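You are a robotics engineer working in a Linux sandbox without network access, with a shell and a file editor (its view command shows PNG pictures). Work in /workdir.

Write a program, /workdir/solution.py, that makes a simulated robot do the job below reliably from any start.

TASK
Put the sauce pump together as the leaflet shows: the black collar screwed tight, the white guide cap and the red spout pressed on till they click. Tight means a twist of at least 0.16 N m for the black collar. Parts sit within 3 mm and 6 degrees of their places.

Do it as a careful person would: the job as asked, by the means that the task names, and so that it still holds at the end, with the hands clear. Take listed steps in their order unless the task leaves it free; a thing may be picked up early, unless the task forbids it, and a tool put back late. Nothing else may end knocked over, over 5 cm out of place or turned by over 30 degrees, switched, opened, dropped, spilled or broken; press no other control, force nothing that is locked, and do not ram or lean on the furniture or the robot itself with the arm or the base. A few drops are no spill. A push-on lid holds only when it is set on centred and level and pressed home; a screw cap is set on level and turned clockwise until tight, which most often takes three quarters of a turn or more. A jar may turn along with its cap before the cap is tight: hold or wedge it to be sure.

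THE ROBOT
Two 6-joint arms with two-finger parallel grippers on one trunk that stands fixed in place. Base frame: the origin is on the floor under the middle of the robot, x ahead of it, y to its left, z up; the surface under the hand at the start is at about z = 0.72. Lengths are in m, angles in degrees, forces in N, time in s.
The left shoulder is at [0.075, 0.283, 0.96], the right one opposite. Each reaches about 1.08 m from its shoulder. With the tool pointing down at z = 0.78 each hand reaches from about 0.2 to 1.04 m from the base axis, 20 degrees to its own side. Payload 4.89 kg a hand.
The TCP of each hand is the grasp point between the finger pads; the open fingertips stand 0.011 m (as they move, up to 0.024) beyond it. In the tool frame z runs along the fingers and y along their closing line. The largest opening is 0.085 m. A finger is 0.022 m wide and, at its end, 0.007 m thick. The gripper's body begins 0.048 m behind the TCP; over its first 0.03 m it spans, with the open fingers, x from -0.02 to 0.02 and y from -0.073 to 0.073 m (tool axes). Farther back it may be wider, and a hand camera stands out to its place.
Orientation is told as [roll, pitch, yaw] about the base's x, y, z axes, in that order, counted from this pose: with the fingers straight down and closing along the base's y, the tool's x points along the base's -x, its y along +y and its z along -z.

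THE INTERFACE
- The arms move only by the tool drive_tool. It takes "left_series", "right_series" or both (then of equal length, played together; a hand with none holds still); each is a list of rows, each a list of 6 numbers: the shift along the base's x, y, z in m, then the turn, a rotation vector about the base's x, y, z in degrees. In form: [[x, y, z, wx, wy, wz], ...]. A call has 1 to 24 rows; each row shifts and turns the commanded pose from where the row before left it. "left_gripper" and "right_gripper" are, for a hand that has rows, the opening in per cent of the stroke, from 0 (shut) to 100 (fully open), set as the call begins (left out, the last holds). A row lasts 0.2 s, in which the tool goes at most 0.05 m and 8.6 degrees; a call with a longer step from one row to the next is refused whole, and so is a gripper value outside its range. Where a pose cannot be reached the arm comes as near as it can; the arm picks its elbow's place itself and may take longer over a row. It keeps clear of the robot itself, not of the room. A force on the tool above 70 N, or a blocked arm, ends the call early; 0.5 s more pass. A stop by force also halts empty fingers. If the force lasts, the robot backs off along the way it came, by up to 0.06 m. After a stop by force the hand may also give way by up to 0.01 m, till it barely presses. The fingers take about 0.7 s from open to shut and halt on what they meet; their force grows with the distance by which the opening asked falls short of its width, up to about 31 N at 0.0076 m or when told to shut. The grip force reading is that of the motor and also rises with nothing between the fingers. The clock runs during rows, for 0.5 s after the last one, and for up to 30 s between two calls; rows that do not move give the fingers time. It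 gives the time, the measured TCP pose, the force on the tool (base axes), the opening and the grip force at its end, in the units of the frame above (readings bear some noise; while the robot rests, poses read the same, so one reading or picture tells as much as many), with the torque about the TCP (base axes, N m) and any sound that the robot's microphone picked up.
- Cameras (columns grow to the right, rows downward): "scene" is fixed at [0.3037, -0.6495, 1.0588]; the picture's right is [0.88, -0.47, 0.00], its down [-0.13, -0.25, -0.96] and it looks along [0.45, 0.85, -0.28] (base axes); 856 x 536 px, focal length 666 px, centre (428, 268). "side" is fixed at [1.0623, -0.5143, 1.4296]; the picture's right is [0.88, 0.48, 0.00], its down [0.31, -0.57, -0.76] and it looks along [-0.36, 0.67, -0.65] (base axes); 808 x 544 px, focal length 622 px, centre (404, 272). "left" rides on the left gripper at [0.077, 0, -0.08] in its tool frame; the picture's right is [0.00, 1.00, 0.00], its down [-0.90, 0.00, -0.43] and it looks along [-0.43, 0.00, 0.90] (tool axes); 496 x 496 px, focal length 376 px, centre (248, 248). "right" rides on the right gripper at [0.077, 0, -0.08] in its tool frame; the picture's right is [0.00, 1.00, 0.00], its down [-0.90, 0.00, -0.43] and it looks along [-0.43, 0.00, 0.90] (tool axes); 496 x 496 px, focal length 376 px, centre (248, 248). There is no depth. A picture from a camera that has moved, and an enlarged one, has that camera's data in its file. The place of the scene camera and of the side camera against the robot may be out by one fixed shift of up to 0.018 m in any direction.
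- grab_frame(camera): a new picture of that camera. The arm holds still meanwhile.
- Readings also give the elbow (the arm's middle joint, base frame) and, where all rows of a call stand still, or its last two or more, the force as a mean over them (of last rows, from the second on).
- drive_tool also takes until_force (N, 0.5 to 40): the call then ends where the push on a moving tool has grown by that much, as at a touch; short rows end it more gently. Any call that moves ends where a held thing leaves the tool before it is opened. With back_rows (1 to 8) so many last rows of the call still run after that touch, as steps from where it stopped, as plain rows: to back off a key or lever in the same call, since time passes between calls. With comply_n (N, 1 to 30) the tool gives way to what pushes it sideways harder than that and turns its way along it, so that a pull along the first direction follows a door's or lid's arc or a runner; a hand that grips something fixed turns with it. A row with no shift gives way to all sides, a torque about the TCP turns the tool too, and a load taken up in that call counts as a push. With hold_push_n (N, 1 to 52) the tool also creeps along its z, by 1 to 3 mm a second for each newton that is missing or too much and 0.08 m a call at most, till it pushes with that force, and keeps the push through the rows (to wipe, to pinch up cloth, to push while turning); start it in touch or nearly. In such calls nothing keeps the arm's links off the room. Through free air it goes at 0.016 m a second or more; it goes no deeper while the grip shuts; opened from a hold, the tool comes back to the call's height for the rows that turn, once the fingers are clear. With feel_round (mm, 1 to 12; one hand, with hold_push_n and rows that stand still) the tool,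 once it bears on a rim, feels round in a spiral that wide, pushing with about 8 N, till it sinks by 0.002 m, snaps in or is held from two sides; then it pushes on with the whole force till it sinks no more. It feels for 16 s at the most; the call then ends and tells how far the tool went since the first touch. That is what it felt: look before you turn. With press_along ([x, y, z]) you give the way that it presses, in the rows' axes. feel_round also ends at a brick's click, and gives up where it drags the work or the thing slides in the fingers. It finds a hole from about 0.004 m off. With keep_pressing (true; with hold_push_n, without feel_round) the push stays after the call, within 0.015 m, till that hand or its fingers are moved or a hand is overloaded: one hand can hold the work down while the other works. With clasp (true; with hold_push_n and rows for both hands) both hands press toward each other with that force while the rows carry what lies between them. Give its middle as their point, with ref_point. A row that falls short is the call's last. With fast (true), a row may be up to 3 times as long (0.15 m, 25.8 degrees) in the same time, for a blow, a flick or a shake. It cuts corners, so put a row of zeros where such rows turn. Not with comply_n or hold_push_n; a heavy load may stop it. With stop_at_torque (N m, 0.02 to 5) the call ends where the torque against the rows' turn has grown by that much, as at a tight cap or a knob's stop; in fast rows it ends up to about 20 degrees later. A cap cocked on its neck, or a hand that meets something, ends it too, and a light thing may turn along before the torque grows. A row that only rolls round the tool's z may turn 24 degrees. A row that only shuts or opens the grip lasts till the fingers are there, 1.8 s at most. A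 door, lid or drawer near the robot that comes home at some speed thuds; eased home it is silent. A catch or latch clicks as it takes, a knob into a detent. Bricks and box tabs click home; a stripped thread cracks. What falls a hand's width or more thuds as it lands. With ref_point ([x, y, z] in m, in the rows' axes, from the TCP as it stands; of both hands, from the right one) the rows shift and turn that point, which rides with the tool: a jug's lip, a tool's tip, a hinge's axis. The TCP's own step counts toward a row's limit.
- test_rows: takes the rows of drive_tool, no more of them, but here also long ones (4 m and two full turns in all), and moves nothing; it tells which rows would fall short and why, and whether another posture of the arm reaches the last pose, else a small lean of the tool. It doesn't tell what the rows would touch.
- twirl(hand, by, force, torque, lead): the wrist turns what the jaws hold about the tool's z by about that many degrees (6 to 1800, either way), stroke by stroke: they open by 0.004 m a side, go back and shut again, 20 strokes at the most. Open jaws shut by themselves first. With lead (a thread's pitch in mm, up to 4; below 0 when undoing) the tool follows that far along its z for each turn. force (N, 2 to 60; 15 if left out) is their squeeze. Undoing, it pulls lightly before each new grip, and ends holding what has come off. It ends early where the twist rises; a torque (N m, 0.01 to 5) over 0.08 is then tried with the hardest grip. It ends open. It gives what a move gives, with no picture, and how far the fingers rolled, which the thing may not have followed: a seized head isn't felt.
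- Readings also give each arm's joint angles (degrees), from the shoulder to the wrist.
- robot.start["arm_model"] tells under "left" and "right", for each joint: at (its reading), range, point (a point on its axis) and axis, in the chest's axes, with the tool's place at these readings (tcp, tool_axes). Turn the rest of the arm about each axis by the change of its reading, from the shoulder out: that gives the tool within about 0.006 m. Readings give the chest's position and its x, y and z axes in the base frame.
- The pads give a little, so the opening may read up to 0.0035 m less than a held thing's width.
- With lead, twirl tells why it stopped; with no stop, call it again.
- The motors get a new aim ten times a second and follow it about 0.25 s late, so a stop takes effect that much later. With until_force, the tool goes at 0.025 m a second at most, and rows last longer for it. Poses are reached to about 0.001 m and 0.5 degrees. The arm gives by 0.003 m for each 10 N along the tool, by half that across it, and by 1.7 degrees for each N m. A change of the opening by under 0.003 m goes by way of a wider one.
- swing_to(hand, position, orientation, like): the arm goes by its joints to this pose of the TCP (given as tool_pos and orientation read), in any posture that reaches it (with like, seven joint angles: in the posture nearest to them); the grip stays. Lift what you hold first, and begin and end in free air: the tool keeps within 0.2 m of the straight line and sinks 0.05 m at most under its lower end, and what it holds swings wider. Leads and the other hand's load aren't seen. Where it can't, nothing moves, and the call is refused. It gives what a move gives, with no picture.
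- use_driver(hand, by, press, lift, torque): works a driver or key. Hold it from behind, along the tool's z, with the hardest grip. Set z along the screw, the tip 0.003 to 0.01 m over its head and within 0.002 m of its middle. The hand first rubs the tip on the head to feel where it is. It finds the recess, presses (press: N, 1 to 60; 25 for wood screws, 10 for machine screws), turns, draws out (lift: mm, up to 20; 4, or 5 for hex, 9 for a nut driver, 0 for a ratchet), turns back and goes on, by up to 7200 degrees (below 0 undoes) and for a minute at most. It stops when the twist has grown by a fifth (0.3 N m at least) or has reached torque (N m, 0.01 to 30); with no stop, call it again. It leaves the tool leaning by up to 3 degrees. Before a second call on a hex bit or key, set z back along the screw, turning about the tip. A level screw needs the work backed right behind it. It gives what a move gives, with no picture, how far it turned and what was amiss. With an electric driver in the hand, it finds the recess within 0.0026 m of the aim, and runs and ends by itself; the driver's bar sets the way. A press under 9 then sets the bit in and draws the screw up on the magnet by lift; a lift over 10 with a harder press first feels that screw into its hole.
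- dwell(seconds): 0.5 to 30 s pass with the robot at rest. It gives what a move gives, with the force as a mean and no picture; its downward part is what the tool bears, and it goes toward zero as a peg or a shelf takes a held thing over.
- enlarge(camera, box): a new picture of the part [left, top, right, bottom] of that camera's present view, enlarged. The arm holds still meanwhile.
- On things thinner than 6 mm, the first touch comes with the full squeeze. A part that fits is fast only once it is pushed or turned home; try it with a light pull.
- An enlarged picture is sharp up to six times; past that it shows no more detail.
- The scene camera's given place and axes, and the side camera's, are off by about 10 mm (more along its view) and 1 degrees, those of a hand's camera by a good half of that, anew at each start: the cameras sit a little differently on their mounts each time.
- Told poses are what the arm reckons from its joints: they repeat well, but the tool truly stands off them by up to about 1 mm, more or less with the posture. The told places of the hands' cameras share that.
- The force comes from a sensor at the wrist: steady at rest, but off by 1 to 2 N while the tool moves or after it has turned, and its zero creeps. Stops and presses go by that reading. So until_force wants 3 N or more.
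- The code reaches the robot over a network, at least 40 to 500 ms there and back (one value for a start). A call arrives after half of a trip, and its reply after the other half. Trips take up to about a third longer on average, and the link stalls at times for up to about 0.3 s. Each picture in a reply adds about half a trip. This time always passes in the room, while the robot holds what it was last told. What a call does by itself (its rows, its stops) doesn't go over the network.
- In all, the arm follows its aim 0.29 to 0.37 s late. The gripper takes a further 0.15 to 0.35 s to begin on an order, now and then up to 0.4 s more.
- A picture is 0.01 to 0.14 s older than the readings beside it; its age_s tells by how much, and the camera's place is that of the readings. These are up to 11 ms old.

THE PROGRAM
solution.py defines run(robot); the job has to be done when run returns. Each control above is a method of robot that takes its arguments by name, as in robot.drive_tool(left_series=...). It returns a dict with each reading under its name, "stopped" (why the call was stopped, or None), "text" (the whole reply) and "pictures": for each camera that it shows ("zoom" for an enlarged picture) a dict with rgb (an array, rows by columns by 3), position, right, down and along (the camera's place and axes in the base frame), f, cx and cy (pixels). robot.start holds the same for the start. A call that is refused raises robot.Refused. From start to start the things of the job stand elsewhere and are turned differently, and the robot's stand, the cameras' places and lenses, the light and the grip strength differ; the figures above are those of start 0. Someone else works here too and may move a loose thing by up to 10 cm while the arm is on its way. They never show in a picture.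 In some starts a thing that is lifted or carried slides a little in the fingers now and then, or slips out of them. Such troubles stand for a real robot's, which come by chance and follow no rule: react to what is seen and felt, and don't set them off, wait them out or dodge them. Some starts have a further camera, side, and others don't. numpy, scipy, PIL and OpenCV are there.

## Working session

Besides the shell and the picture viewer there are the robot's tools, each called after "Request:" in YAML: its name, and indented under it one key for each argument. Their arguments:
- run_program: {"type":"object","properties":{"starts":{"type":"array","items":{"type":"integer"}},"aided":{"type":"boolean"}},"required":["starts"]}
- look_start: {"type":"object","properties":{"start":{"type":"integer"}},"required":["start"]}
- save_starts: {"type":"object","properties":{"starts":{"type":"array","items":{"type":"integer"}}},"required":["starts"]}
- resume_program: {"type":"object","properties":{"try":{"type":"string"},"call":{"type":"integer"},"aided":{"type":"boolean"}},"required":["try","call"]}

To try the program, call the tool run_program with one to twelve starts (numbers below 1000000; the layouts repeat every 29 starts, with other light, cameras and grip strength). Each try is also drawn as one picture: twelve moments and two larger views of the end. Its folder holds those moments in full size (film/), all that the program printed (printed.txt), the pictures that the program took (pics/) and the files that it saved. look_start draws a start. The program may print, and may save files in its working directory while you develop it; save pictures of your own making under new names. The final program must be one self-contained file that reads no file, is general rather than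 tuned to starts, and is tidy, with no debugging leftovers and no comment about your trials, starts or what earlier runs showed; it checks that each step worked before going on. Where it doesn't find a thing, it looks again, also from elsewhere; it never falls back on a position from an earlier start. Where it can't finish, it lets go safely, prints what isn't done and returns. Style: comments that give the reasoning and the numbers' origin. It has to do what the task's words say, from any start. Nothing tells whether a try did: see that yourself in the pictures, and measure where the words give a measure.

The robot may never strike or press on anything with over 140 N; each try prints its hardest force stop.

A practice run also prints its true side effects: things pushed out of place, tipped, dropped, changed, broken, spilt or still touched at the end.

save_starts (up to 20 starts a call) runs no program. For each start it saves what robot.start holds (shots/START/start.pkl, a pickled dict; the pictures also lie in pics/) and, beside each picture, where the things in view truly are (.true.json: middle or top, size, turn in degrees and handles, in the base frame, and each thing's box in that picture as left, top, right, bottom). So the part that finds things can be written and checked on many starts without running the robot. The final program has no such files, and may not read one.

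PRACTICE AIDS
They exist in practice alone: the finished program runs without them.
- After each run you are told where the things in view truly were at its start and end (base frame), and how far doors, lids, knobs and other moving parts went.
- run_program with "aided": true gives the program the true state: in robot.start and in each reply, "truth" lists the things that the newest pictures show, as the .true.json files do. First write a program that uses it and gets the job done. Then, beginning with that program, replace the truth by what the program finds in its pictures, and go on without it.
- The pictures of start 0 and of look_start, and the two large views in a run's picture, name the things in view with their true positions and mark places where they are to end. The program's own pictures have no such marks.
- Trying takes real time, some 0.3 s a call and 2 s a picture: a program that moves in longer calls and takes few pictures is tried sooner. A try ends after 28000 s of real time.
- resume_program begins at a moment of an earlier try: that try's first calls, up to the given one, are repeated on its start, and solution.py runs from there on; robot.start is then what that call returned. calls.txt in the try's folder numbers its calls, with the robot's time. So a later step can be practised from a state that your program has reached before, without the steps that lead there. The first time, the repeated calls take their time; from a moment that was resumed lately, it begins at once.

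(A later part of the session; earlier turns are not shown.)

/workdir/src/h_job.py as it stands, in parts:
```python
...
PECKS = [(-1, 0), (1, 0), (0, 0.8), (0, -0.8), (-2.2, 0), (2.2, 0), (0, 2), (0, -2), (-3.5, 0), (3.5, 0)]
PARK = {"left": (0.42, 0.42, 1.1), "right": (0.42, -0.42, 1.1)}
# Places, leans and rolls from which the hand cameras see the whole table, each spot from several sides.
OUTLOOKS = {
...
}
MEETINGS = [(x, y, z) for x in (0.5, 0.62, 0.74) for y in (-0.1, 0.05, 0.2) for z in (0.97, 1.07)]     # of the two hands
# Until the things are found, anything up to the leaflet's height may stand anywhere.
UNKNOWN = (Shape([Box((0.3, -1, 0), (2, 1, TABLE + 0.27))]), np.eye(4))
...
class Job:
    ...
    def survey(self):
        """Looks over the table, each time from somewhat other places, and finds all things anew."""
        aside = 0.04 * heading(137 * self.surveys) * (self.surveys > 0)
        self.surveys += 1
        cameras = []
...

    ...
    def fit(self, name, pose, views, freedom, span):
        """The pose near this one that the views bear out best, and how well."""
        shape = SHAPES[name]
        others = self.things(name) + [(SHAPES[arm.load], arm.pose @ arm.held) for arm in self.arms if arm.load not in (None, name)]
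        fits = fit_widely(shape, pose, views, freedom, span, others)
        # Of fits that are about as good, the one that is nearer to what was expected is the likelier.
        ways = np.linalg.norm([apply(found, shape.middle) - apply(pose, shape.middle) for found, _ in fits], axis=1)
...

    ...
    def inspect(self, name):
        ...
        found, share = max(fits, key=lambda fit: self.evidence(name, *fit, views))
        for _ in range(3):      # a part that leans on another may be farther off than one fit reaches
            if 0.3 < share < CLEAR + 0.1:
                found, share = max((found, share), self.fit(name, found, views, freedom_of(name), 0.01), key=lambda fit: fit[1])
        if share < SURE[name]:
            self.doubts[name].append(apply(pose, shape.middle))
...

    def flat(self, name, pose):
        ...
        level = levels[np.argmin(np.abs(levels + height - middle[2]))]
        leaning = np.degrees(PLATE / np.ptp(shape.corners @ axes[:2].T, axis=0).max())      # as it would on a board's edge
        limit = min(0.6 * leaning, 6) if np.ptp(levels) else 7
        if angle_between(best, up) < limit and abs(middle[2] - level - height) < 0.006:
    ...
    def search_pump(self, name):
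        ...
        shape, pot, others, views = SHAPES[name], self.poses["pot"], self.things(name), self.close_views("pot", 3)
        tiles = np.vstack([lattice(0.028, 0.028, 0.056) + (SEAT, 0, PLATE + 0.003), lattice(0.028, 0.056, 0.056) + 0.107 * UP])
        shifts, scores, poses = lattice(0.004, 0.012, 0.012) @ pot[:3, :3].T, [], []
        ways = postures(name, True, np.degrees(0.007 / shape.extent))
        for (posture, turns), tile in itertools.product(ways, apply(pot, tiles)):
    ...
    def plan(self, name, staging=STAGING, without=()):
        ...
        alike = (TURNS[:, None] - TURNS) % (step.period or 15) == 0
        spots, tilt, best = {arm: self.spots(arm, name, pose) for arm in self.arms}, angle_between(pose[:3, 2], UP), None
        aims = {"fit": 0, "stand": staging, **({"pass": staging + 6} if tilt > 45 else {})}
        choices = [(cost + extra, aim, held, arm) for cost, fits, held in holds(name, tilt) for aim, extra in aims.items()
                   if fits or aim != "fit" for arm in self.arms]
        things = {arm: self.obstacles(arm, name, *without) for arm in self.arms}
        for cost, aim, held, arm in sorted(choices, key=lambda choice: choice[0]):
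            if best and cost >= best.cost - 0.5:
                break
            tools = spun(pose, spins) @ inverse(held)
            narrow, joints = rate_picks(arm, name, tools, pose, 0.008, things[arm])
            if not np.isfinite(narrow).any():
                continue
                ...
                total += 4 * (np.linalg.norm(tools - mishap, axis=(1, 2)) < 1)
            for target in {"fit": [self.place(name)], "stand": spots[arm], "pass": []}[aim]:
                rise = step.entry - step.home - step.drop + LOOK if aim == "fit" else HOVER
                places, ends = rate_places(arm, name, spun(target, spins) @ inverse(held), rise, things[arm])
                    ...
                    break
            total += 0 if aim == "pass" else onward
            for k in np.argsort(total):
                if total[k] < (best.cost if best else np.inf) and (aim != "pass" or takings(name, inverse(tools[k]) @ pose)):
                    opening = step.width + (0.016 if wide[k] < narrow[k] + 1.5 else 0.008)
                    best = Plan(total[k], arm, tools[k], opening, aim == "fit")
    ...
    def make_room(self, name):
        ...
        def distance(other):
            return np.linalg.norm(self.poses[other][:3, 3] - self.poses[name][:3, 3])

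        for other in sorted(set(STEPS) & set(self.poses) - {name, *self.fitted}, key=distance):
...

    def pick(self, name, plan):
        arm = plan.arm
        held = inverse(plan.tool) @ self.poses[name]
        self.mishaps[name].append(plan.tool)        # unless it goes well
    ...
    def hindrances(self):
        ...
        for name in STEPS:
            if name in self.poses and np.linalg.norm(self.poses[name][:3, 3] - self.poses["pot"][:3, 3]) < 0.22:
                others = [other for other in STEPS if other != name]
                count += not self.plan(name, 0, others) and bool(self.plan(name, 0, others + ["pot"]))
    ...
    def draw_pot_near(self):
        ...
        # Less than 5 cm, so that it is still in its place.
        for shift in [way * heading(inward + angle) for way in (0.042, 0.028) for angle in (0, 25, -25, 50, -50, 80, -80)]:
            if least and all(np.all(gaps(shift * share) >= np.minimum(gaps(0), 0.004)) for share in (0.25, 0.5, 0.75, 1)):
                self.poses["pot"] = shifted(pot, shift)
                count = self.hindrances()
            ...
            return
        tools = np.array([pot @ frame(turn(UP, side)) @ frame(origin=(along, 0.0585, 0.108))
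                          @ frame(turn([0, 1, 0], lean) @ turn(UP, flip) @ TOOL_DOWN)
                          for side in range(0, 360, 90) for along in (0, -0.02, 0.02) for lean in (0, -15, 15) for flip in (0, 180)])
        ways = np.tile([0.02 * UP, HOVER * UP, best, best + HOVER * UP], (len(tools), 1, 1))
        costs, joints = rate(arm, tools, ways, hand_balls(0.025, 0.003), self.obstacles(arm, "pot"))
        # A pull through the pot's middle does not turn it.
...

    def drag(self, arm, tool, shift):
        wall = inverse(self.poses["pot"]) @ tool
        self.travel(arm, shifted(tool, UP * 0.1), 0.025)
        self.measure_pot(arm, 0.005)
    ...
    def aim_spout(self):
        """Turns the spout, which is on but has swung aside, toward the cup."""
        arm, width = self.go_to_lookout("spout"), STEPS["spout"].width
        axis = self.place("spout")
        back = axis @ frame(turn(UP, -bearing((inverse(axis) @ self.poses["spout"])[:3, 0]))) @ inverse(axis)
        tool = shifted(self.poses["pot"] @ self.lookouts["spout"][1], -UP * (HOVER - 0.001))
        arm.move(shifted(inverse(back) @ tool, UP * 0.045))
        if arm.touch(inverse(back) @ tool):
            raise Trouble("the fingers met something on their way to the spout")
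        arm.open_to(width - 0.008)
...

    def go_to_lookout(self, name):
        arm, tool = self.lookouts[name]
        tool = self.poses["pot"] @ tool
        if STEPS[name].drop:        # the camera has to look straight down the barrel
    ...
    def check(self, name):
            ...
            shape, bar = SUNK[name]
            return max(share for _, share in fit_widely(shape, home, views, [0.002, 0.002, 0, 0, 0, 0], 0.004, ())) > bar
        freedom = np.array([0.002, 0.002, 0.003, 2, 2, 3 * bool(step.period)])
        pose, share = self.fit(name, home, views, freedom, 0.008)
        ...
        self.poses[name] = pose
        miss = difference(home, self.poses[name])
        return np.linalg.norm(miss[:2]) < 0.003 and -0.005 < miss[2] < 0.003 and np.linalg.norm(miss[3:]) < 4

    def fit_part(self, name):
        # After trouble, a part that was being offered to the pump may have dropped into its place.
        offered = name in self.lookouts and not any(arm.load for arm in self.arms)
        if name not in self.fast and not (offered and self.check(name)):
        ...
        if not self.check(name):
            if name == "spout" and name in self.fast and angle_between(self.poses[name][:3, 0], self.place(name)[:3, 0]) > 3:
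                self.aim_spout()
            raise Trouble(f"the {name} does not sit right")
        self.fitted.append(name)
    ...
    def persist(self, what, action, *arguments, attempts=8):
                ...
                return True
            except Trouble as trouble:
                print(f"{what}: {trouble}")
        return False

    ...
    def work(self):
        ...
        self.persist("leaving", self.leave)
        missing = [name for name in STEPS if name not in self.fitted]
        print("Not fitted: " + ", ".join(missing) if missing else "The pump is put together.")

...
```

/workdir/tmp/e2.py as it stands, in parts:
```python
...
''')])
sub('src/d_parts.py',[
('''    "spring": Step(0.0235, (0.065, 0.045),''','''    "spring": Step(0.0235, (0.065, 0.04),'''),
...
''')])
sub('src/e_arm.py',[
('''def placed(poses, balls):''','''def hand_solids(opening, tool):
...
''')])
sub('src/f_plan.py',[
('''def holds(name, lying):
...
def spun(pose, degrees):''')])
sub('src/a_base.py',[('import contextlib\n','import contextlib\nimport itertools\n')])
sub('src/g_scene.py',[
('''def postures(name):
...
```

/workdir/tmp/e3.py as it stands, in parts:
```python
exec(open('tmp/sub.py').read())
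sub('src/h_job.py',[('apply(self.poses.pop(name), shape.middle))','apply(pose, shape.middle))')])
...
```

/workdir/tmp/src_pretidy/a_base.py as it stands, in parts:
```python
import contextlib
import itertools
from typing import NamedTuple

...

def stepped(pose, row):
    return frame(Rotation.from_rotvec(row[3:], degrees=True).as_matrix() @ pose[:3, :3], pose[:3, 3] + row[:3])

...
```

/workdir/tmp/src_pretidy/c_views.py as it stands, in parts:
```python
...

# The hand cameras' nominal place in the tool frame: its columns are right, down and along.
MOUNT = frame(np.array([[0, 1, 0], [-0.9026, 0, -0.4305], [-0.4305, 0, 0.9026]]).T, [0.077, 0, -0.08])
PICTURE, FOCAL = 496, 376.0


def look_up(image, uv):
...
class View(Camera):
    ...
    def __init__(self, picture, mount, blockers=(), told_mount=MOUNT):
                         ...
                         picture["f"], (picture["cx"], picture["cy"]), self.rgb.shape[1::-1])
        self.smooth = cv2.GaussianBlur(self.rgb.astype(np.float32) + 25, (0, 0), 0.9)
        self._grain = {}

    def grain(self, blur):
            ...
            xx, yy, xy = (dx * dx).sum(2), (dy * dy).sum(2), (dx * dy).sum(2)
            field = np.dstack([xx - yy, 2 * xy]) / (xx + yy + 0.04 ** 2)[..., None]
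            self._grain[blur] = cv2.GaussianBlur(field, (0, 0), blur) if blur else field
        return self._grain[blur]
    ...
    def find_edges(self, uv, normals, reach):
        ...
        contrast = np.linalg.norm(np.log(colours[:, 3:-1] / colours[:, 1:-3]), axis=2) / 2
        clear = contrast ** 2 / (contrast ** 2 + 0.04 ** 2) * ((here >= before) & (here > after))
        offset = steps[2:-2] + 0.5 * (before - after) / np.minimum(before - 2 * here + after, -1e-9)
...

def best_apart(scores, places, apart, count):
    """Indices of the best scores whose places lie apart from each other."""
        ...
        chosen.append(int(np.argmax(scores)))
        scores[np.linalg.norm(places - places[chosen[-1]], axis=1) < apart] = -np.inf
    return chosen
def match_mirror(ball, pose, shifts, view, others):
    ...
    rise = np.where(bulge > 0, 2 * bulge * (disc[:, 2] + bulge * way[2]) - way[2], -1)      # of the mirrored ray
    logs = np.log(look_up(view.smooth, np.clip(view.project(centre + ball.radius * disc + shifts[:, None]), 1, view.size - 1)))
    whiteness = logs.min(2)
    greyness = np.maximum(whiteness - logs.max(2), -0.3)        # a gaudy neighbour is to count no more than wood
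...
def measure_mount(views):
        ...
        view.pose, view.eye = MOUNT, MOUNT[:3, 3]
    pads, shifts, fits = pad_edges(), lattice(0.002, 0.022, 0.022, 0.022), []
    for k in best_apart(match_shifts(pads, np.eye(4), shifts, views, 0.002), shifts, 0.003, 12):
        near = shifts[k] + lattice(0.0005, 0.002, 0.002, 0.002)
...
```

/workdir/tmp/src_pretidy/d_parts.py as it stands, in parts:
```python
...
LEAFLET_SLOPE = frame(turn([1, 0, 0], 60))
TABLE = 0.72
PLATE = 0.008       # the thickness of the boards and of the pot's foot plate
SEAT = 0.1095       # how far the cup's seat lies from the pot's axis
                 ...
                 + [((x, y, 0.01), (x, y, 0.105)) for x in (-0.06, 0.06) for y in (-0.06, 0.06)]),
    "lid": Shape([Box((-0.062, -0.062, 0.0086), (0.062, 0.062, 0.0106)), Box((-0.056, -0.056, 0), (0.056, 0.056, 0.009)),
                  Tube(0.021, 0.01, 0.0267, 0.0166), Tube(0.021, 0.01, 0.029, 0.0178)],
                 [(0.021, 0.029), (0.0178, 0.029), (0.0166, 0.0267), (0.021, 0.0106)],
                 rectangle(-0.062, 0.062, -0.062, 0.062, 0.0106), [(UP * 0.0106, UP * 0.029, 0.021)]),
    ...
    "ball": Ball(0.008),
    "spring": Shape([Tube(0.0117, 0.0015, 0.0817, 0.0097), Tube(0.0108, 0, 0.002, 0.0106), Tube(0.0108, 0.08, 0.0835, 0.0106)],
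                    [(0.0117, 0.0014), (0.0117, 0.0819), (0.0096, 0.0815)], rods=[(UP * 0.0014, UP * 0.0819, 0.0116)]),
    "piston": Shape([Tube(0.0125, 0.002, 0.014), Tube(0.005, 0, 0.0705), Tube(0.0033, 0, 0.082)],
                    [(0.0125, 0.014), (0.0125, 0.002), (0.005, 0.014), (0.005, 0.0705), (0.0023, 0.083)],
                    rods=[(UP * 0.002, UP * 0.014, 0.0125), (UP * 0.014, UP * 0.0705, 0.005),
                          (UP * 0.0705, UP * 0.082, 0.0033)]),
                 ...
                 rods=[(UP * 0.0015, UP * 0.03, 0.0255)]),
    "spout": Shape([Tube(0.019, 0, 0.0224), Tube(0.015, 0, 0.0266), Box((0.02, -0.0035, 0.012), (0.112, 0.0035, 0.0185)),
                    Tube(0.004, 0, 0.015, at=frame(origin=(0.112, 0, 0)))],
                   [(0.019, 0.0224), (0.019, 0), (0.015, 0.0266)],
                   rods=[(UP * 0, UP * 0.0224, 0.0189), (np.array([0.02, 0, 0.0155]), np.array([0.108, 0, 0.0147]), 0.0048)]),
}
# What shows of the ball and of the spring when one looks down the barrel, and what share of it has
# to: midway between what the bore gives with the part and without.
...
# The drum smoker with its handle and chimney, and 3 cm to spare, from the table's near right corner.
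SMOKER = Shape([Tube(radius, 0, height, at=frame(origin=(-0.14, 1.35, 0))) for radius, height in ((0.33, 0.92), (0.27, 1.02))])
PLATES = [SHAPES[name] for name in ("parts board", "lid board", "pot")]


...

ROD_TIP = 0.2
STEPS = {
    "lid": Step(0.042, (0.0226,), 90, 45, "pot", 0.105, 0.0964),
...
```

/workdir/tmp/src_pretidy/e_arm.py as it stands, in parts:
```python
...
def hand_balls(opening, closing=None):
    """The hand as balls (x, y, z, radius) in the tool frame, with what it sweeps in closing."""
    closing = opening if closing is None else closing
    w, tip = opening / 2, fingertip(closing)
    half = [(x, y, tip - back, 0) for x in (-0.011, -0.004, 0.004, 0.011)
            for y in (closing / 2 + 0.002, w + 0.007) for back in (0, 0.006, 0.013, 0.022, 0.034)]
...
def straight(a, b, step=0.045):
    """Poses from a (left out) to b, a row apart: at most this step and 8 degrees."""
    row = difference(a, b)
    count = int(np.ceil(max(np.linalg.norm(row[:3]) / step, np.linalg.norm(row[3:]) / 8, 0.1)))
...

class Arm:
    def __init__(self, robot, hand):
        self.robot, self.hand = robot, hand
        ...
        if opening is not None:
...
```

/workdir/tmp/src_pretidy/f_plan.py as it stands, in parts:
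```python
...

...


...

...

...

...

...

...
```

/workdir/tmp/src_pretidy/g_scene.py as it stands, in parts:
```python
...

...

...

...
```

```bash
cd /workdir; export OMP_NUM_THREADS=1 OPENBLAS_NUM_THREADS=1; python3 - <<'E'
exec(open('tmp/sub.py').read())
sub('src/a_base.py',[('''import contextlib
import itertools
''','''"""Puts the sauce pump together in the leaflet's order.

The two hand cameras look over the table; colours suggest where each thing is, and a model of its
edges, fitted to the pictures, tells its pose. Each part is then measured from close by, gripped,
measured again in the fingers together with the pump, lowered into its place until the wrist feels
it or it clicks, and looked at once more. Where a check fails, as when a part has slipped or
has been moved, the hands withdraw, the table is looked over anew and the step begins again.

Lengths are in m, angles in degrees, forces in N. A pose is a 4 by 4 matrix in the base frame.
"""
import contextlib
import itertools
''')])
sub('src/b_solids.py',[])
sub('src/c_views.py',[("""    logs = np.log(look_up(view.smooth, np.clip(view.project(centre + ball.radius * disc + shifts[:, None]), 1, view.size - 1)))
""","""    uv = view.project(centre + ball.radius * disc + shifts[:, None])
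    logs = np.log(look_up(view.smooth, np.clip(uv, 1, view.size - 1)))
"""),
("""            field = np.dstack([xx - yy, 2 * xy]) / (xx + yy + 0.04 ** 2)[..., None]
""","""            field = np.dstack([xx - yy, 2 * xy]) / (xx + yy + FAINT ** 2)[..., None]
"""),
("""contrast ** 2 / (contrast ** 2 + 0.04 ** 2)""","""contrast ** 2 / (contrast ** 2 + FAINT ** 2)"""),
("""# The hand cameras' nominal place in the tool frame: its columns are right, down and along.
""","""# The hand cameras as the robot's description gives them. The columns of MOUNT are right, down and along.
"""),
("""PICTURE, FOCAL = 496, 376.0
""","""PICTURE, FOCAL = 496, 376.0
FAINT = 0.04        # an edge on which the brightness changes by this share a pixel counts half: wood grain is fainter
"""),
("""        self.smooth = cv2.GaussianBlur(self.rgb.astype(np.float32) + 25, (0, 0), 0.9)
""","""        # The added 25 keeps the noise of dark pixels from looking like contrast.
        self.smooth = cv2.GaussianBlur(self.rgb.astype(np.float32) + 25, (0, 0), 0.9)
"""),
("""    pads, shifts, fits = pad_edges(), lattice(0.002, 0.022, 0.022, 0.022), []
""","""    pads, fits = pad_edges(), []
    shifts = lattice(0.002, 0.022, 0.022, 0.022)        # three times the 7 mm by which such a camera is said to be off
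""")])
sub('src/d_parts.py',[("""    "lid": Shape([Box((-0.062, -0.062, 0.0086), (0.062, 0.062, 0.0106)), Box((-0.056, -0.056, 0), (0.056, 0.056, 0.009)),
""","""    "lid": Shape([Box((-0.062, -0.062, 0.0086), (0.062, 0.062, 0.0106)),
                  Box((-0.056, -0.056, 0), (0.056, 0.056, 0.009)),
"""),
("""    "spring": Shape([Tube(0.0117, 0.0015, 0.0817, 0.0097), Tube(0.0108, 0, 0.002, 0.0106), Tube(0.0108, 0.08, 0.0835, 0.0106)],
                    [(0.0117, 0.0014), (0.0117, 0.0819), (0.0096, 0.0815)], rods=[(UP * 0.0014, UP * 0.0819, 0.0116)]),
""","""    "spring": Shape([Tube(0.0117, 0.0015, 0.0817, 0.0097), Tube(0.0108, 0, 0.002, 0.0106),
                     Tube(0.0108, 0.08, 0.0835, 0.0106)],
                    [(0.0117, 0.0014), (0.0117, 0.0819), (0.0096, 0.0815)],
                    rods=[(UP * 0.0014, UP * 0.0819, 0.0116)]),
"""),
("""    "spout": Shape([Tube(0.019, 0, 0.0224), Tube(0.015, 0, 0.0266), Box((0.02, -0.0035, 0.012), (0.112, 0.0035, 0.0185)),
""","""    "spout": Shape([Tube(0.019, 0, 0.0224), Tube(0.015, 0, 0.0266),
                    Box((0.02, -0.0035, 0.012), (0.112, 0.0035, 0.0185)),
"""),
("""                   rods=[(UP * 0, UP * 0.0224, 0.0189), (np.array([0.02, 0, 0.0155]), np.array([0.108, 0, 0.0147]), 0.0048)]),
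""","""                   rods=[(UP * 0, UP * 0.0224, 0.0189),
                         (np.array([0.02, 0, 0.0155]), np.array([0.108, 0, 0.0147]), 0.0048)]),
"""),
("""SMOKER = Shape([Tube(radius, 0, height, at=frame(origin=(-0.14, 1.35, 0))) for radius, height in ((0.33, 0.92), (0.27, 1.02))])
""","""SMOKER = Shape([Tube(radius, 0, height, at=frame(origin=(-0.14, 1.35, 0)))
                for radius, height in ((0.33, 0.92), (0.27, 1.02))])
"""),
("""TABLE = 0.72
""","""TABLE = 0.72        # from the robot's description
"""),
("""ROD_TIP = 0.2
""","""ROD_TIP = 0.2       # the piston's length over the top of the spring
# In the leaflet's order. The heights follow from the sizes of the parts as they stack up.
""")])
sub('src/e_arm.py',[("""        \"\"\"Goes through poses a row apart. Tells whether a stop that the options ask for came; other stops are trouble.\"\"\"
""","""        \"\"\"Goes through poses a row apart. Tells whether a stop came that was asked for; others are trouble.\"\"\"
"""),
("""        links = [Tube(0.08, -0.03, np.linalg.norm(b - a) + 0.03, at=frame(align(UP, b - a), a)) for a, b in zip(p, p[1:])]
""","""        links = [Tube(0.08, -0.03, np.linalg.norm(b - a) + 0.03, at=frame(align(UP, b - a), a))
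                 for a, b in zip(p, p[1:])]
"""),
("""    \"\"\"The hand as balls (x, y, z, radius) in the tool frame, with what it sweeps in closing.\"\"\"
""","""    \"\"\"The hand as balls (x, y, z, radius) in the tool frame, with what it sweeps in closing.

    The sizes are those of the robot's description, and of pictures of the hand where that gives none.\"\"\"
"""),
("""    \"\"\"Poses from a (left out) to b, a row apart: at most this step and 8 degrees.\"\"\"
""","""    \"\"\"Poses from a (left out) to b, a row apart: at most this step and 8 degrees (a row may have 0.05 and 8.6).\"\"\"
""")])
sub('src/f_plan.py',[("""        poses = np.array(stations[:1] + [pose for a, b in zip(stations, stations[1:]) for pose in straight(a, b, 0.012)])
""","""        poses = np.array(stations[:1] + through(stations, 0.012))
"""),
("""    gaps = gaps_along([arm.pose, goal])
    if np.linalg.norm(difference(arm.pose, goal)[:3]) < 0.15 and gaps.min() > min(gaps[0] - 0.002, gaps[-1] - 0.002, ROOM):
        return straight(arm.pose, goal)
""","""    # A short way may go straight, if it comes no nearer to anything than its ends are.
    gaps = gaps_along([arm.pose, goal])
    if apart(arm.pose, goal) < 0.15 and gaps.min() > min(gaps[0] - 0.002, gaps[-1] - 0.002, ROOM):
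        return straight(arm.pose, goal)
"""),
("""            rows = np.array([difference(p, q) for p, q in zip(fine, fine[1:])])
            used = np.cumsum(np.maximum(np.linalg.norm(rows[:, :3], axis=1) / 0.04, np.linalg.norm(rows[:, 3:], axis=1) / 7.2))
""","""            rows = np.array([difference(p, q) for p, q in zip(fine, fine[1:])]).reshape(-1, 2, 3)
            used = np.cumsum((np.linalg.norm(rows, axis=2) / (0.04, 7.2)).max(1))       # in whole rows
"""),
("""                stations = [arm.pose] + across + [goal]
                return [pose for p, q in zip(stations, stations[1:]) for pose in straight(p, q)]
""","""                return through([arm.pose] + across + [goal])
"""),
("""    flips = (0, 180) if lying else (180 * (tilt > 90),)
    for flip, height, lean in itertools.product(flips, step.grips, (0, -15, 15, -30, 30, -45, 45, -60, 60, -90, 90)):
        for depth in""","""    flips = (0, 180) if lying else (180 * (tilt > 90),)
    for flip, height, lean in itertools.product(flips, step.grips, (0, -15, 15, -30, 30, -45, 45, -60, 60, -90, 90)):
        # The depth is how far the fingertips reach past the place of the grip; the deeper, the firmer.
        for depth in"""),
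("""            contact = frame(turn([0, 1, 0], lean + flip) @ TOOL_DOWN, (np.sign(lean) * aside, 0, fingertip(step.width) - depth))
""","""            contact = frame(turn([0, 1, 0], lean + flip) @ TOOL_DOWN,
                            (np.sign(lean) * aside, 0, fingertip(step.width) - depth))
"""),
("""    pad = np.c_[lattice(0.0022, 0.011, 0, 0.018) + (0, width / 2 + 0.002, fingertip(width) - 0.018), np.zeros(187)]
""","""    pad = as_balls(lattice(0.0022, 0.011, 0, 0.018) + (0, width / 2 + 0.002, fingertip(width) - 0.018))
"""),
("""    points = np.vstack([points[shape.distance(points) < step / 2], shape.corners])
    return np.c_[apply(held, points), np.zeros(len(points))]
""","""    return as_balls(apply(held, np.vstack([points[shape.distance(points) < step / 2], shape.corners])))
"""),
("""def load_balls(name, held):
""","""def as_balls(points):
    return np.c_[points, np.zeros(len(points))]


def load_balls(name, held):
"""),
("""    shifts (n by k by 3) lead from the poses to others on the way there, which have to be free too.
    The reserve is for what may yet turn out differently.\"\"\"
    poses = np.repeat(tools[:, None], shifts.shape[1] + 1, 1)
""","""    shifts (k by 3, or such a set for each pose) lead to other poses on the way there, which have to be
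    free too. The reserve is for what may yet turn out differently.\"\"\"
    poses = np.repeat(tools[:, None], np.shape(shifts)[-2] + 1, 1)
"""),
("""    shifts = np.tile(np.outer([0.004, 0.02, rise / 2, rise], UP), (len(tools), 1, 1))
""","""    shifts = np.outer([0.004, 0.02, rise / 2, rise], UP)
"""),
("""    \"\"\"The cost of going from one set of joints to another.\"\"\"
""","""    \"\"\"The cost of going from one set of joints to another. A cost of 1 is as bad as a lean of 15 degrees.\"\"\"
""")])
sub('src/e_arm.py',[("""

class Arm:
""","""

def through(stations, step=0.045):
    return [pose for a, b in zip(stations, stations[1:]) for pose in straight(a, b, step)]


class Arm:
""")])
sub('src/a_base.py',[("""def stepped(pose, row):
""","""def apart(a, b):
    \"\"\"How far the origins of two poses lie from each other.\"\"\"
    return np.linalg.norm(a[:3, 3] - b[:3, 3])


def stepped(pose, row):
""")])
sub('src/c_views.py',[("def best_apart(scores, places, apart, count):","def best_apart(scores, places, spacing, count):"),
("""axis=1) < apart] = -np.inf""","""axis=1) < spacing] = -np.inf""")])
sub('src/g_scene.py',[("""        shares = dict(print=ramp(lines, 0.02, 0.1) * cv2.blur(grey, (7, 7)), grey=grey, dark=grey * ramp(light, -0.15, -0.45), pale=grey * ramp(light, -0.45, -0.15),
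                      red=ramp(red, 0.35, 0.55), yellow=ramp(-blue, 0.45, 0.6) * ramp(red, 0.5, 0.4),
                      blue=ramp(blue - red, 0.35, 0.5), green=ramp(np.hypot(red + 0.35, blue + 0.16), 0.22, 0.12),
                      wood=ramp(np.hypot(red - 0.16, blue + 0.3), 0.17, 0.1))
""","""        shares = {"grey": grey,
                  "dark": grey * ramp(light, -0.15, -0.45),
                  "pale": grey * ramp(light, -0.45, -0.15),
                  "print": ramp(lines, 0.02, 0.1) * cv2.blur(grey, (7, 7)),
                  "red": ramp(red, 0.35, 0.55),
                  "yellow": ramp(-blue, 0.45, 0.6) * ramp(red, 0.5, 0.4),
                  "blue": ramp(blue - red, 0.35, 0.5),
                  "green": ramp(np.hypot(red + 0.35, blue + 0.16), 0.22, 0.12),
                  "wood": ramp(np.hypot(red - 0.16, blue + 0.3), 0.17, 0.1)}
"""),
("""    \"\"\"The ways in which a thing can rest, each with the turns, this many degrees apart, that make it look different.\"\"\"
""","""    \"\"\"The ways in which a thing can rest, each with the turns, a step apart, that make it look different.\"\"\"
"""),
("""        beside = beside[~shape.hides(apply(inverse(pose), beside - UP), apply(inverse(pose), pose[:3, 3] + 99 * UP), 0.003)]
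        found += [(colour, sign / len(COLOURS[name]), points) for sign, points in ((1, inside), (-1.5 if name == "ball" else -1, beside))]
""","""        zenith = apply(inverse(pose), pose[:3, 3] + 99 * UP)
        beside = beside[~shape.hides(apply(inverse(pose), beside - UP), zenith, 0.003)]
        weight = 1 / len(COLOURS[name])
        # The ball is told from the edge of a larger grey thing only by what is beside it.
        found += [(colour, weight, inside), (colour, -weight * (1.5 if name == "ball" else 1), beside)]
"""),
("""            worth = [view.sees(apply(pose, shape.corners), self.known).mean() * view.scale(pose[:3, 3]) for view in self.views]
""","""            corners = apply(pose, shape.corners)
            worth = [view.sees(corners, self.known).mean() * view.scale(pose[:3, 3]) for view in self.views]
"""),
("""            # No wrong fit of a part scores over 0.9, and none of a large thing over 1.2.
""","""            # Edges and colours that agree by chance add up to 0.9 for a part, and to 1.2 for a large thing.
"""),
("""CELL = 0.004
""","""CELL = 0.004        # half the radius of the smallest part. The chart covers what the arms can reach.
""")])
E
awk 'length>120 {print FILENAME":"FNR":"$0}' src/[a-g]*.py; grep -n "np.tile\|np.linalg.norm(difference\|apart" src/h_job.py
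```

```text
74:        if np.linalg.norm(difference(arm.pose, goal)[:3]) > 0.005:
161:            costs, joints = rate(arm, tools, np.tile(-0.02 * UP, (len(tools), 1, 1)), hand_balls(0.085), self.obstacles(arm))
166:                apart = min([angle_between(eye - middle, view.eye - middle) for view in views] + [30])
167:                looks.append((cost + 5 * hidden.mean() + abs(angle_between(eye - middle, UP) - 28) / 20 - apart / 8, arm, tool))
235:        fits = [self.fit(name, poses[k], views, freedom_of(name), 0.008) for k in best_apart(scores, places, 0.01, 6)]
313:        return [frame(origin=places[k]) for k in best_apart(scores, places, 0.08, 6)]
526:        ways = np.tile([0.02 * UP, HOVER * UP, best, best + HOVER * UP], (len(tools), 1, 1))
566:        able = np.isfinite(rate(arm, tools, np.tile(-0.01 * UP, (len(tools), 1, 1)), hand, self.obstacles(arm), 0.2)[0])
664:            costs, joints = rate(arm, tools, np.tile(-0.01 * UP, (len(tools), 1, 1)), hand_balls(arm.opening), self.obstacles(arm))
666:        if np.linalg.norm(difference(arm.pose, tool)[:3]) > 0.015:
```

```bash
cd /workdir; export OMP_NUM_THREADS=1 OPENBLAS_NUM_THREADS=1; python3 - <<'E'
exec(open('tmp/sub.py').read())
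sub('src/h_job.py',[
("""MEETINGS = [(x, y, z) for x in (0.5, 0.62, 0.74) for y in (-0.1, 0.05, 0.2) for z in (0.97, 1.07)]     # of the two hands
""","""# Places over the table, in easy reach of both arms, where one hand can pass a part to the other.
MEETINGS = [(x, y, z) for x in (0.5, 0.62, 0.74) for y in (-0.1, 0.05, 0.2) for z in (0.97, 1.07)]
"""),
("""PARK = {"left": (0.42, 0.42, 1.1), "right": (0.42, -0.42, 1.1)}
""","""PARK = {"left": (0.42, 0.42, 1.1), "right": (0.42, -0.42, 1.1)}     # short of the table, out of the other's way
"""),
("if np.linalg.norm(difference(arm.pose, goal)[:3]) > 0.005:","if apart(arm.pose, goal) > 0.005:"),
("if np.linalg.norm(difference(arm.pose, tool)[:3]) > 0.015:","if apart(arm.pose, tool) > 0.015:"),
("""        aside = 0.04 * heading(137 * self.surveys) * (self.surveys > 0)
""","""        aside = 0.04 * heading(137 * self.surveys) * (self.surveys > 0)     # the golden angle never repeats
"""),
("""        shape = SHAPES[name]
        others = self.things(name) + [(SHAPES[arm.load], arm.pose @ arm.held) for arm in self.arms if arm.load not in (None, name)]
        fits = fit_widely(shape, pose, views, freedom, span, others)
""","""        shape = SHAPES[name]
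        loads = [(SHAPES[arm.load], arm.pose @ arm.held) for arm in self.arms if arm.load not in (None, name)]
        fits = fit_widely(shape, pose, views, freedom, span, self.things(name) + loads)
"""),
("""            costs, joints = rate(arm, tools, np.tile(-0.02 * UP, (len(tools), 1, 1)), hand_balls(0.085), self.obstacles(arm))
            costs += effort(arm.joints, joints) + 0.3 * (arm.hand == "right") + 2 * (bool(views) and self.is_parked(arm))
            for cost, tool in zip(costs[np.isfinite(costs)], tools[np.isfinite(costs)]):
                eye = apply(tool, MOUNT[:3, 3])
                hidden = np.any([shape.hides(apply(inverse(at), marks), apply(inverse(at), eye)) for shape, at in self.things(name)], 0)
                apart = min([angle_between(eye - middle, view.eye - middle) for view in views] + [30])
                looks.append((cost + 5 * hidden.mean() + abs(angle_between(eye - middle, UP) - 28) / 20 - apart / 8, arm, tool))
""","""            costs, joints = rate(arm, tools, [-0.02 * UP], hand_balls(0.085), self.obstacles(arm))
            # The left arm does most of the fitting, and a change of arms between two views takes time.
            costs += effort(arm.joints, joints) + 0.3 * (arm.hand == "right")
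            costs += 2 * (bool(views) and self.is_parked(arm))
            for cost, tool in zip(costs[np.isfinite(costs)], tools[np.isfinite(costs)]):
                eye = apply(tool, MOUNT[:3, 3])
                hidden = np.any([shape.hides(apply(inverse(at), marks), apply(inverse(at), eye))
                                 for shape, at in self.things(name)], 0)
                # A slant of 28 degrees shows both top and side, and two views 30 degrees apart tell the depth.
                slant = angle_between(eye - middle, UP)
                parallax = min([angle_between(eye - middle, view.eye - middle) for view in views] + [30])
                looks.append((cost + 5 * hidden.mean() + abs(slant - 28) / 20 - parallax / 8, arm, tool))
"""),
("""        for _ in range(3):      # a part that leans on another may be farther off than one fit reaches
            if 0.3 < share < CLEAR + 0.1:
                found, share = max((found, share), self.fit(name, found, views, freedom_of(name), 0.01), key=lambda fit: fit[1])
""","""        while 0.3 < share < CLEAR:      # a part that leans on something may be farther off than one fit reaches
            further, better = self.fit(name, found, views, freedom_of(name), 0.01)
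            if better < share + 0.02:
                break
            found, share = further, better
"""),
("""        leaning = np.degrees(PLATE / np.ptp(shape.corners @ axes[:2].T, axis=0).max())      # as it would on a board's edge
""","""        # Over a board's edge, a part may truly lean by as much as the board's thickness makes it.
        leaning = np.degrees(PLATE / np.ptp(shape.corners @ axes[:2].T, axis=0).max())
"""),
("""        tiles = np.vstack([lattice(0.028, 0.028, 0.056) + (SEAT, 0, PLATE + 0.003), lattice(0.028, 0.056, 0.056) + 0.107 * UP])
""","""        tiles = np.vstack([lattice(0.028, 0.028, 0.056) + (SEAT, 0, PLATE + 0.003),
                           lattice(0.028, 0.056, 0.056) + 0.107 * UP])
"""),
("""        spots, tilt, best = {arm: self.spots(arm, name, pose) for arm in self.arms}, angle_between(pose[:3, 2], UP), None
        aims = {"fit": 0, "stand": staging, **({"pass": staging + 6} if tilt > 45 else {})}
        choices = [(cost + extra, aim, held, arm) for cost, fits, held in holds(name, tilt) for aim, extra in aims.items()
                   if fits or aim != "fit" for arm in self.arms]
        things = {arm: self.obstacles(arm, name, *without) for arm in self.arms}
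""","""        tilt, best = angle_between(pose[:3, 2], UP), None
        aims = {"fit": 0, "stand": staging, **({"pass": staging + 6} if tilt > 45 else {})}
        choices = [(cost + extra, aim, held, arm) for cost, fits, held in holds(name, tilt)
                   for aim, extra in aims.items() if fits or aim != "fit" for arm in self.arms]
        spots = {arm: self.spots(arm, name, pose) for arm in self.arms}
        things = {arm: self.obstacles(arm, name, *without) for arm in self.arms}
"""),
("""            for target in {"fit": [self.place(name)], "stand": spots[arm], "pass": []}[aim]:
""","""            onward = 0 if aim == "pass" else np.inf     # the cost of letting go of it from each of these grips
            for target in {"fit": [self.place(name)], "stand": spots[arm], "pass": []}[aim]:
"""),
("""            total += 0 if aim == "pass" else onward
            for k in np.argsort(total):
                if total[k] < (best.cost if best else np.inf) and (aim != "pass" or takings(name, inverse(tools[k]) @ pose)):
""","""            total += onward
            for k in np.argsort(total):
                cheaper = total[k] < (best.cost if best else np.inf)
                if cheaper and (aim != "pass" or takings(name, inverse(tools[k]) @ pose)):
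"""),
("""            tools = spun(pose, spins) @ inverse(held)
            narrow, joints""","""            tools = spun(pose, spins) @ inverse(held)
            # The fingers come with 8 mm to spare on either side, or with 4 mm where there is no more room.
            narrow, joints"""),
("""            return np.linalg.norm(self.poses[other][:3, 3] - self.poses[name][:3, 3])
""","""            return apart(self.poses[other], self.poses[name])
"""),
("""            if name in self.poses and np.linalg.norm(self.poses[name][:3, 3] - self.poses["pot"][:3, 3]) < 0.22:
""","""            if name in self.poses and apart(self.poses[name], self.poses["pot"]) < 0.22:
"""),
("""        for shift in [way * heading(inward + angle) for way in (0.042, 0.028) for angle in (0, 25, -25, 50, -50, 80, -80)]:
            if least and all(np.all(gaps(shift * share) >= np.minimum(gaps(0), 0.004)) for share in (0.25, 0.5, 0.75, 1)):
""","""        for way, angle in itertools.product((0.042, 0.028), (0, 25, -25, 50, -50, 80, -80)):
            shift = way * heading(inward + angle)
            if least and all(np.all(gaps(shift * k / 4) >= np.minimum(gaps(0), 0.004)) for k in (1, 2, 3, 4)):
"""),
("""        tools = np.array([pot @ frame(turn(UP, side)) @ frame(origin=(along, 0.0585, 0.108))
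                          @ frame(turn([0, 1, 0], lean) @ turn(UP, flip) @ TOOL_DOWN)
                          for side in range(0, 360, 90) for along in (0, -0.02, 0.02) for lean in (0, -15, 15) for flip in (0, 180)])
        ways = np.tile([0.02 * UP, HOVER * UP, best, best + HOVER * UP], (len(tools), 1, 1))
""","""        grips = itertools.product(range(0, 360, 90), (0, -0.02, 0.02), (0, -15, 15), (0, 180))
        tools = np.array([pot @ frame(turn(UP, side)) @ frame(origin=(along, 0.0585, 0.108))        # a wall's top
                          @ frame(turn([0, 1, 0], lean) @ turn(UP, flip) @ TOOL_DOWN)
                          for side, along, lean, flip in grips])
        ways = [0.02 * UP, HOVER * UP, best, best + HOVER * UP]
"""),
("""        able = np.isfinite(rate(arm, tools, np.tile(-0.01 * UP, (len(tools), 1, 1)), hand, self.obstacles(arm), 0.2)[0])
        seen = able * [len(arm.preview(tool).outline(SHAPES[mate], self.poses[mate], 2, self.things(mate))[0]) for tool in tools]
""","""        able = np.isfinite(rate(arm, tools, [-0.01 * UP], hand, self.obstacles(arm), 0.2)[0])
        seen = able * [len(arm.preview(tool).outline(SHAPES[mate], self.poses[mate], 2, self.things(mate))[0])
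                       for tool in tools]
"""),
("""            costs, joints = rate(arm, tools, np.tile(-0.01 * UP, (len(tools), 1, 1)), hand_balls(arm.opening), self.obstacles(arm))
""","""            costs, joints = rate(arm, tools, [-0.01 * UP], hand_balls(arm.opening), self.obstacles(arm))
"""),
("""            return max(share for _, share in fit_widely(shape, home, views, [0.002, 0.002, 0, 0, 0, 0], 0.004, ())) > bar
""","""            fits = fit_widely(shape, home, views, [0.002, 0.002, 0, 0, 0, 0], 0.004, ())
            return max(share for _, share in fits) > bar
"""),
("""        miss = difference(home, self.poses[name])
""","""        miss = difference(home, pose)       # 3 mm and 6 degrees are allowed; a picture tells height least well
"""),
("""            if name == "spout" and name in self.fast and angle_between(self.poses[name][:3, 0], self.place(name)[:3, 0]) > 3:
                self.aim_spout()
""","""            if name == "spout" and name in self.fast:
                self.aim_spout()
"""),
("""        \"\"\"Turns the spout, which is on but has swung aside, toward the cup.\"\"\"
        arm, width = self.go_to_lookout("spout"), STEPS["spout"].width
        axis = self.place("spout")
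        back = axis @ frame(turn(UP, -bearing((inverse(axis) @ self.poses["spout"])[:3, 0]))) @ inverse(axis)
        tool = shifted(self.poses["pot"] @ self.lookouts["spout"][1], -UP * (HOVER - 0.001))
        arm.move(shifted(inverse(back) @ tool, UP * 0.045))
        if arm.touch(inverse(back) @ tool):
""","""        \"\"\"If the spout is on but has swung aside, turns it toward the cup.\"\"\"
        home, width = self.place("spout"), STEPS["spout"].width
        swing = bearing((inverse(home) @ self.poses["spout"])[:3, 0])
        if abs(swing) < 3:
            return
        arm = self.go_to_lookout("spout")
        tool = shifted(self.poses["pot"] @ self.lookouts["spout"][1], -UP * (HOVER - 0.001))
        swung = turned_about(home[:3, 3], UP, swing) @ tool
        arm.move(shifted(swung, UP * 0.045))
        if arm.touch(swung):
"""),
("""            except Trouble as trouble:
                print(f"{what}: {trouble}")
""","""            except (Trouble, ValueError, LookupError) as trouble:       # the sums can fail on a useless picture
                print(f"{what}: {trouble}")
"""),
("""        missing = [name for name in STEPS if name not in self.fitted]
""","""        missing = [name + " (still in a hand)" * any(arm.load == name for arm in self.arms)
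                   for name in STEPS if name not in self.fitted]
"""),
("""    def fit_part(self, name):
""","""    def fit_part(self, name):
        \"\"\"One step of the leaflet, with its check.\"\"\"
"""),
("""    def pick(self, name, plan):
""","""    def pick(self, name, plan):
        \"\"\"Picks a part up as planned.\"\"\"
"""),
("""    def drag(self, arm, tool, shift):
""","""    def drag(self, arm, tool, shift):
        \"\"\"Pinches the pot's wall with the tool at this pose, and slides the pot over the table.\"\"\"
"""),
("""    def go_to_lookout(self, name):
""","""    def go_to_lookout(self, name):
        \"\"\"Takes the hand that has fitted a part to where it can see it; returns that arm.\"\"\"
"""),
])
E
awk 'length>120 {print FILENAME":"FNR":"$0}' src/*.py; python3 -m pyflakes --version 2>&1 | head -1; python3 tmp/build.py; wc -l solution.py;  (python3 tmp/tp.py 0 1 2 3 4 5 6 7 8 9 > tmp/tp_a1.txt 2>&1 & python3 tmp/tp.py 10 11 12 13 14 15 16 17 18 19 > tmp/tp_b1.txt 2>&1 ; wait); diff <(cat tmp/tp_[ab]0.txt | sed 's/ [0-9]*s$//;s/HO([0-9]*s)/HO/') <(cat tmp/tp_[ab]1.txt| sed 's/ [0-9]*s$//;s/HO([0-9]*s)/HO/') && echo same
```

```text
python3.13: No module named pyflakes
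2121 solution.py
2c2
< 1 lid:l0/1 barr:l45/6 l15/2 coll:l15/6 l0/1 ball:l0/2 spri:l0/1 pist:l0/1 cap:l0/2 ring:l0/2 cup:l15/2 spou:l0/2  1418
---
> 1 lid:l0/1 barr:l45/6 l15/2 coll:l15/6 l0/1 ball:l0/2 spri:l0/1 pist:l0/1 cap:l0/2 ring:l0/2 cup:l15/2 spou:l0/2  1419
5c5
< 4 DRAG[-37. -19.] lid:l0/1 barr:l0/2 coll:l0/1 ball:l0/2 spri:l0/0 pist:r15/1 cap:r15/3 ring:l0/1 cup:l30/5 spou:l0/1  1512
---
> 4 DRAG[-37. -19.] lid:l0/1 barr:l0/2 coll:l0/1 ball:l0/2 spri:l0/0 pist:r15/1 cap:r15/3 ring:l0/1 cup:l30/5 spou:l0/1  1511
7,13c7,13
< 6 lid:l0/1 barr:l45/6 l0/1 coll:l0/1 ball:l0/2 spri:l0/0 pist:l0/0 cap:l0/2 ring:l0/1 cup:l0/1 spou:l0/1  1353
< 7 lid:l0/1 barr:r45/7 l0/1 coll:l0/1 ball:l0/2 spri:l0/0 pist:l0/0 cap:r15/3 ring:r15/3 cup:l30/3 spou:l0/2  1535
< 8 lid:l0/1 barr:l0/1 coll:l0/1 ball:l0/1 spri:l0/1 pist:l15/1 cap:l15/3 ring:l0/2 cup:l0/1 spou:r0/4 l0/1  1468
< 9 DRAG[-38.  18.] lid:l0/1 barr:l15/2 coll:l0/1 ball:l0/2 spri:r15/2 pist:l15/1 cap:l15/3 ring:l0/3 cup:l30/5 spou:r15/3  1434
< 10 lid:l0/2 barr:l0/1 coll:l0/1 ball:l0/1 spri:l0/0 pist:l15/1 cap:l0/2 ring:l0/1 cup:l45/5 spou:l0/1  1321
< 11 lid:l0/1 barr:l15/2 coll:l0/1 ball:l0/2 spri:r0/3 l15/1 pist:l15/1 cap:r0/5 l15/3 ring:r15/6 l15/3 cup:l0/1 spou:l15/2  1777
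< 12 lid:l15/2 barr:l15/3 coll:l0/1 ball:l0/2 spri:l0/0 pist:l0/0 cap:l0/2 ring:l0/2 cup:l0/1 spou:l0/1  1328
---
> 6 lid:l0/1 barr:l45/6 l0/1 coll:l0/1 ball:l0/2 spri:l0/0 pist:l0/0 cap:l0/2 ring:l0/1 cup:l0/1 spou:l0/1  1351
> 7 lid:l0/1 barr:r45/7 l0/1 coll:l0/1 ball:l0/2 spri:l0/0 pist:l0/0 cap:r15/3 ring:r15/3 cup:l30/3 spou:l0/2  1534
> 8 lid:l0/1 barr:l0/1 coll:l0/1 ball:l0/1 spri:l0/1 pist:l15/1 cap:l15/3 ring:l0/2 cup:l0/1 spou:r0/4 l0/1  1467
> 9 DRAG[-38.  18.] lid:l0/1 barr:l15/2 coll:l0/1 ball:l0/2 spri:r15/2 pist:l15/1 cap:l15/3 ring:l0/3 cup:l30/5 spou:r15/3  1433
> 10 lid:l0/2 barr:l0/1 coll:l0/1 ball:l0/1 spri:l0/0 pist:l15/1 cap:l0/2 ring:l0/1 cup:l45/5 spou:l0/1  1320
> 11 lid:l0/1 barr:l15/2 coll:l0/1 ball:l0/2 spri:r0/3 l15/1 pist:l15/1 cap:r0/5 l15/3 ring:r15/6 l15/3 cup:l0/1 spou:l15/2  1778
> 12 lid:l15/2 barr:l15/3 coll:l0/1 ball:l0/2 spri:l0/0 pist:l0/0 cap:l0/2 ring:l0/2 cup:l0/1 spou:l0/1  1329
15c15
< 14 lid:l0/1 barr:l0/1 coll:l0/1 ball:l0/2 spri:l60/9 l0/0 pist:l120/15 HO l0/0 cap:l0/2 ring:l0/2 cup:l15/4 l0/1 spou:l0/1  1592
---
> 14 lid:l0/1 barr:l0/1 coll:l0/1 ball:l0/2 spri:l60/9 l0/0 pist:l120/15 HO l0/0 cap:l0/2 ring:l0/2 cup:l15/4 l0/1 spou:l0/1  1594
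17,18c17,18
< 16 lid:l0/2 barr:l0/1 coll:l0/1 ball:l15/3 spri:l0/1 pist:l0/0 cap:l0/2 ring:l0/2 cup:l45/6 l0/3 spou:l0/1  1364
< 17 lid:l0/1 barr:l15/4 coll:r0/4 l0/1 ball:l0/2 spri:l0/0 pist:l0/0 cap:l15/3 ring:l0/1 cup:l0/2 spou:l0/2  1462
---
> 16 lid:l0/2 barr:l0/1 coll:l0/1 ball:l15/3 spri:l0/1 pist:l0/0 cap:l0/2 ring:l0/2 cup:l45/6 l0/3 spou:l0/1  1363
> 17 lid:l0/1 barr:l15/4 coll:r0/4 l0/1 ball:l0/2 spri:l0/0 pist:l0/0 cap:l15/3 ring:l0/1 cup:l0/2 spou:l0/2  1461
20c20
< 19 lid:l0/1 barr:l15/2 coll:l0/1 ball:l0/1 spri:l0/0 pist:l0/0 cap:l0/2 ring:l15/3 cup:l15/3 spou:r0/2  1338
---
> 19 lid:l0/1 barr:l15/2 coll:l0/1 ball:l0/1 spri:l0/0 pist:l0/0 cap:l0/2 ring:l15/3 cup:l15/3 spou:r0/2  1337
```

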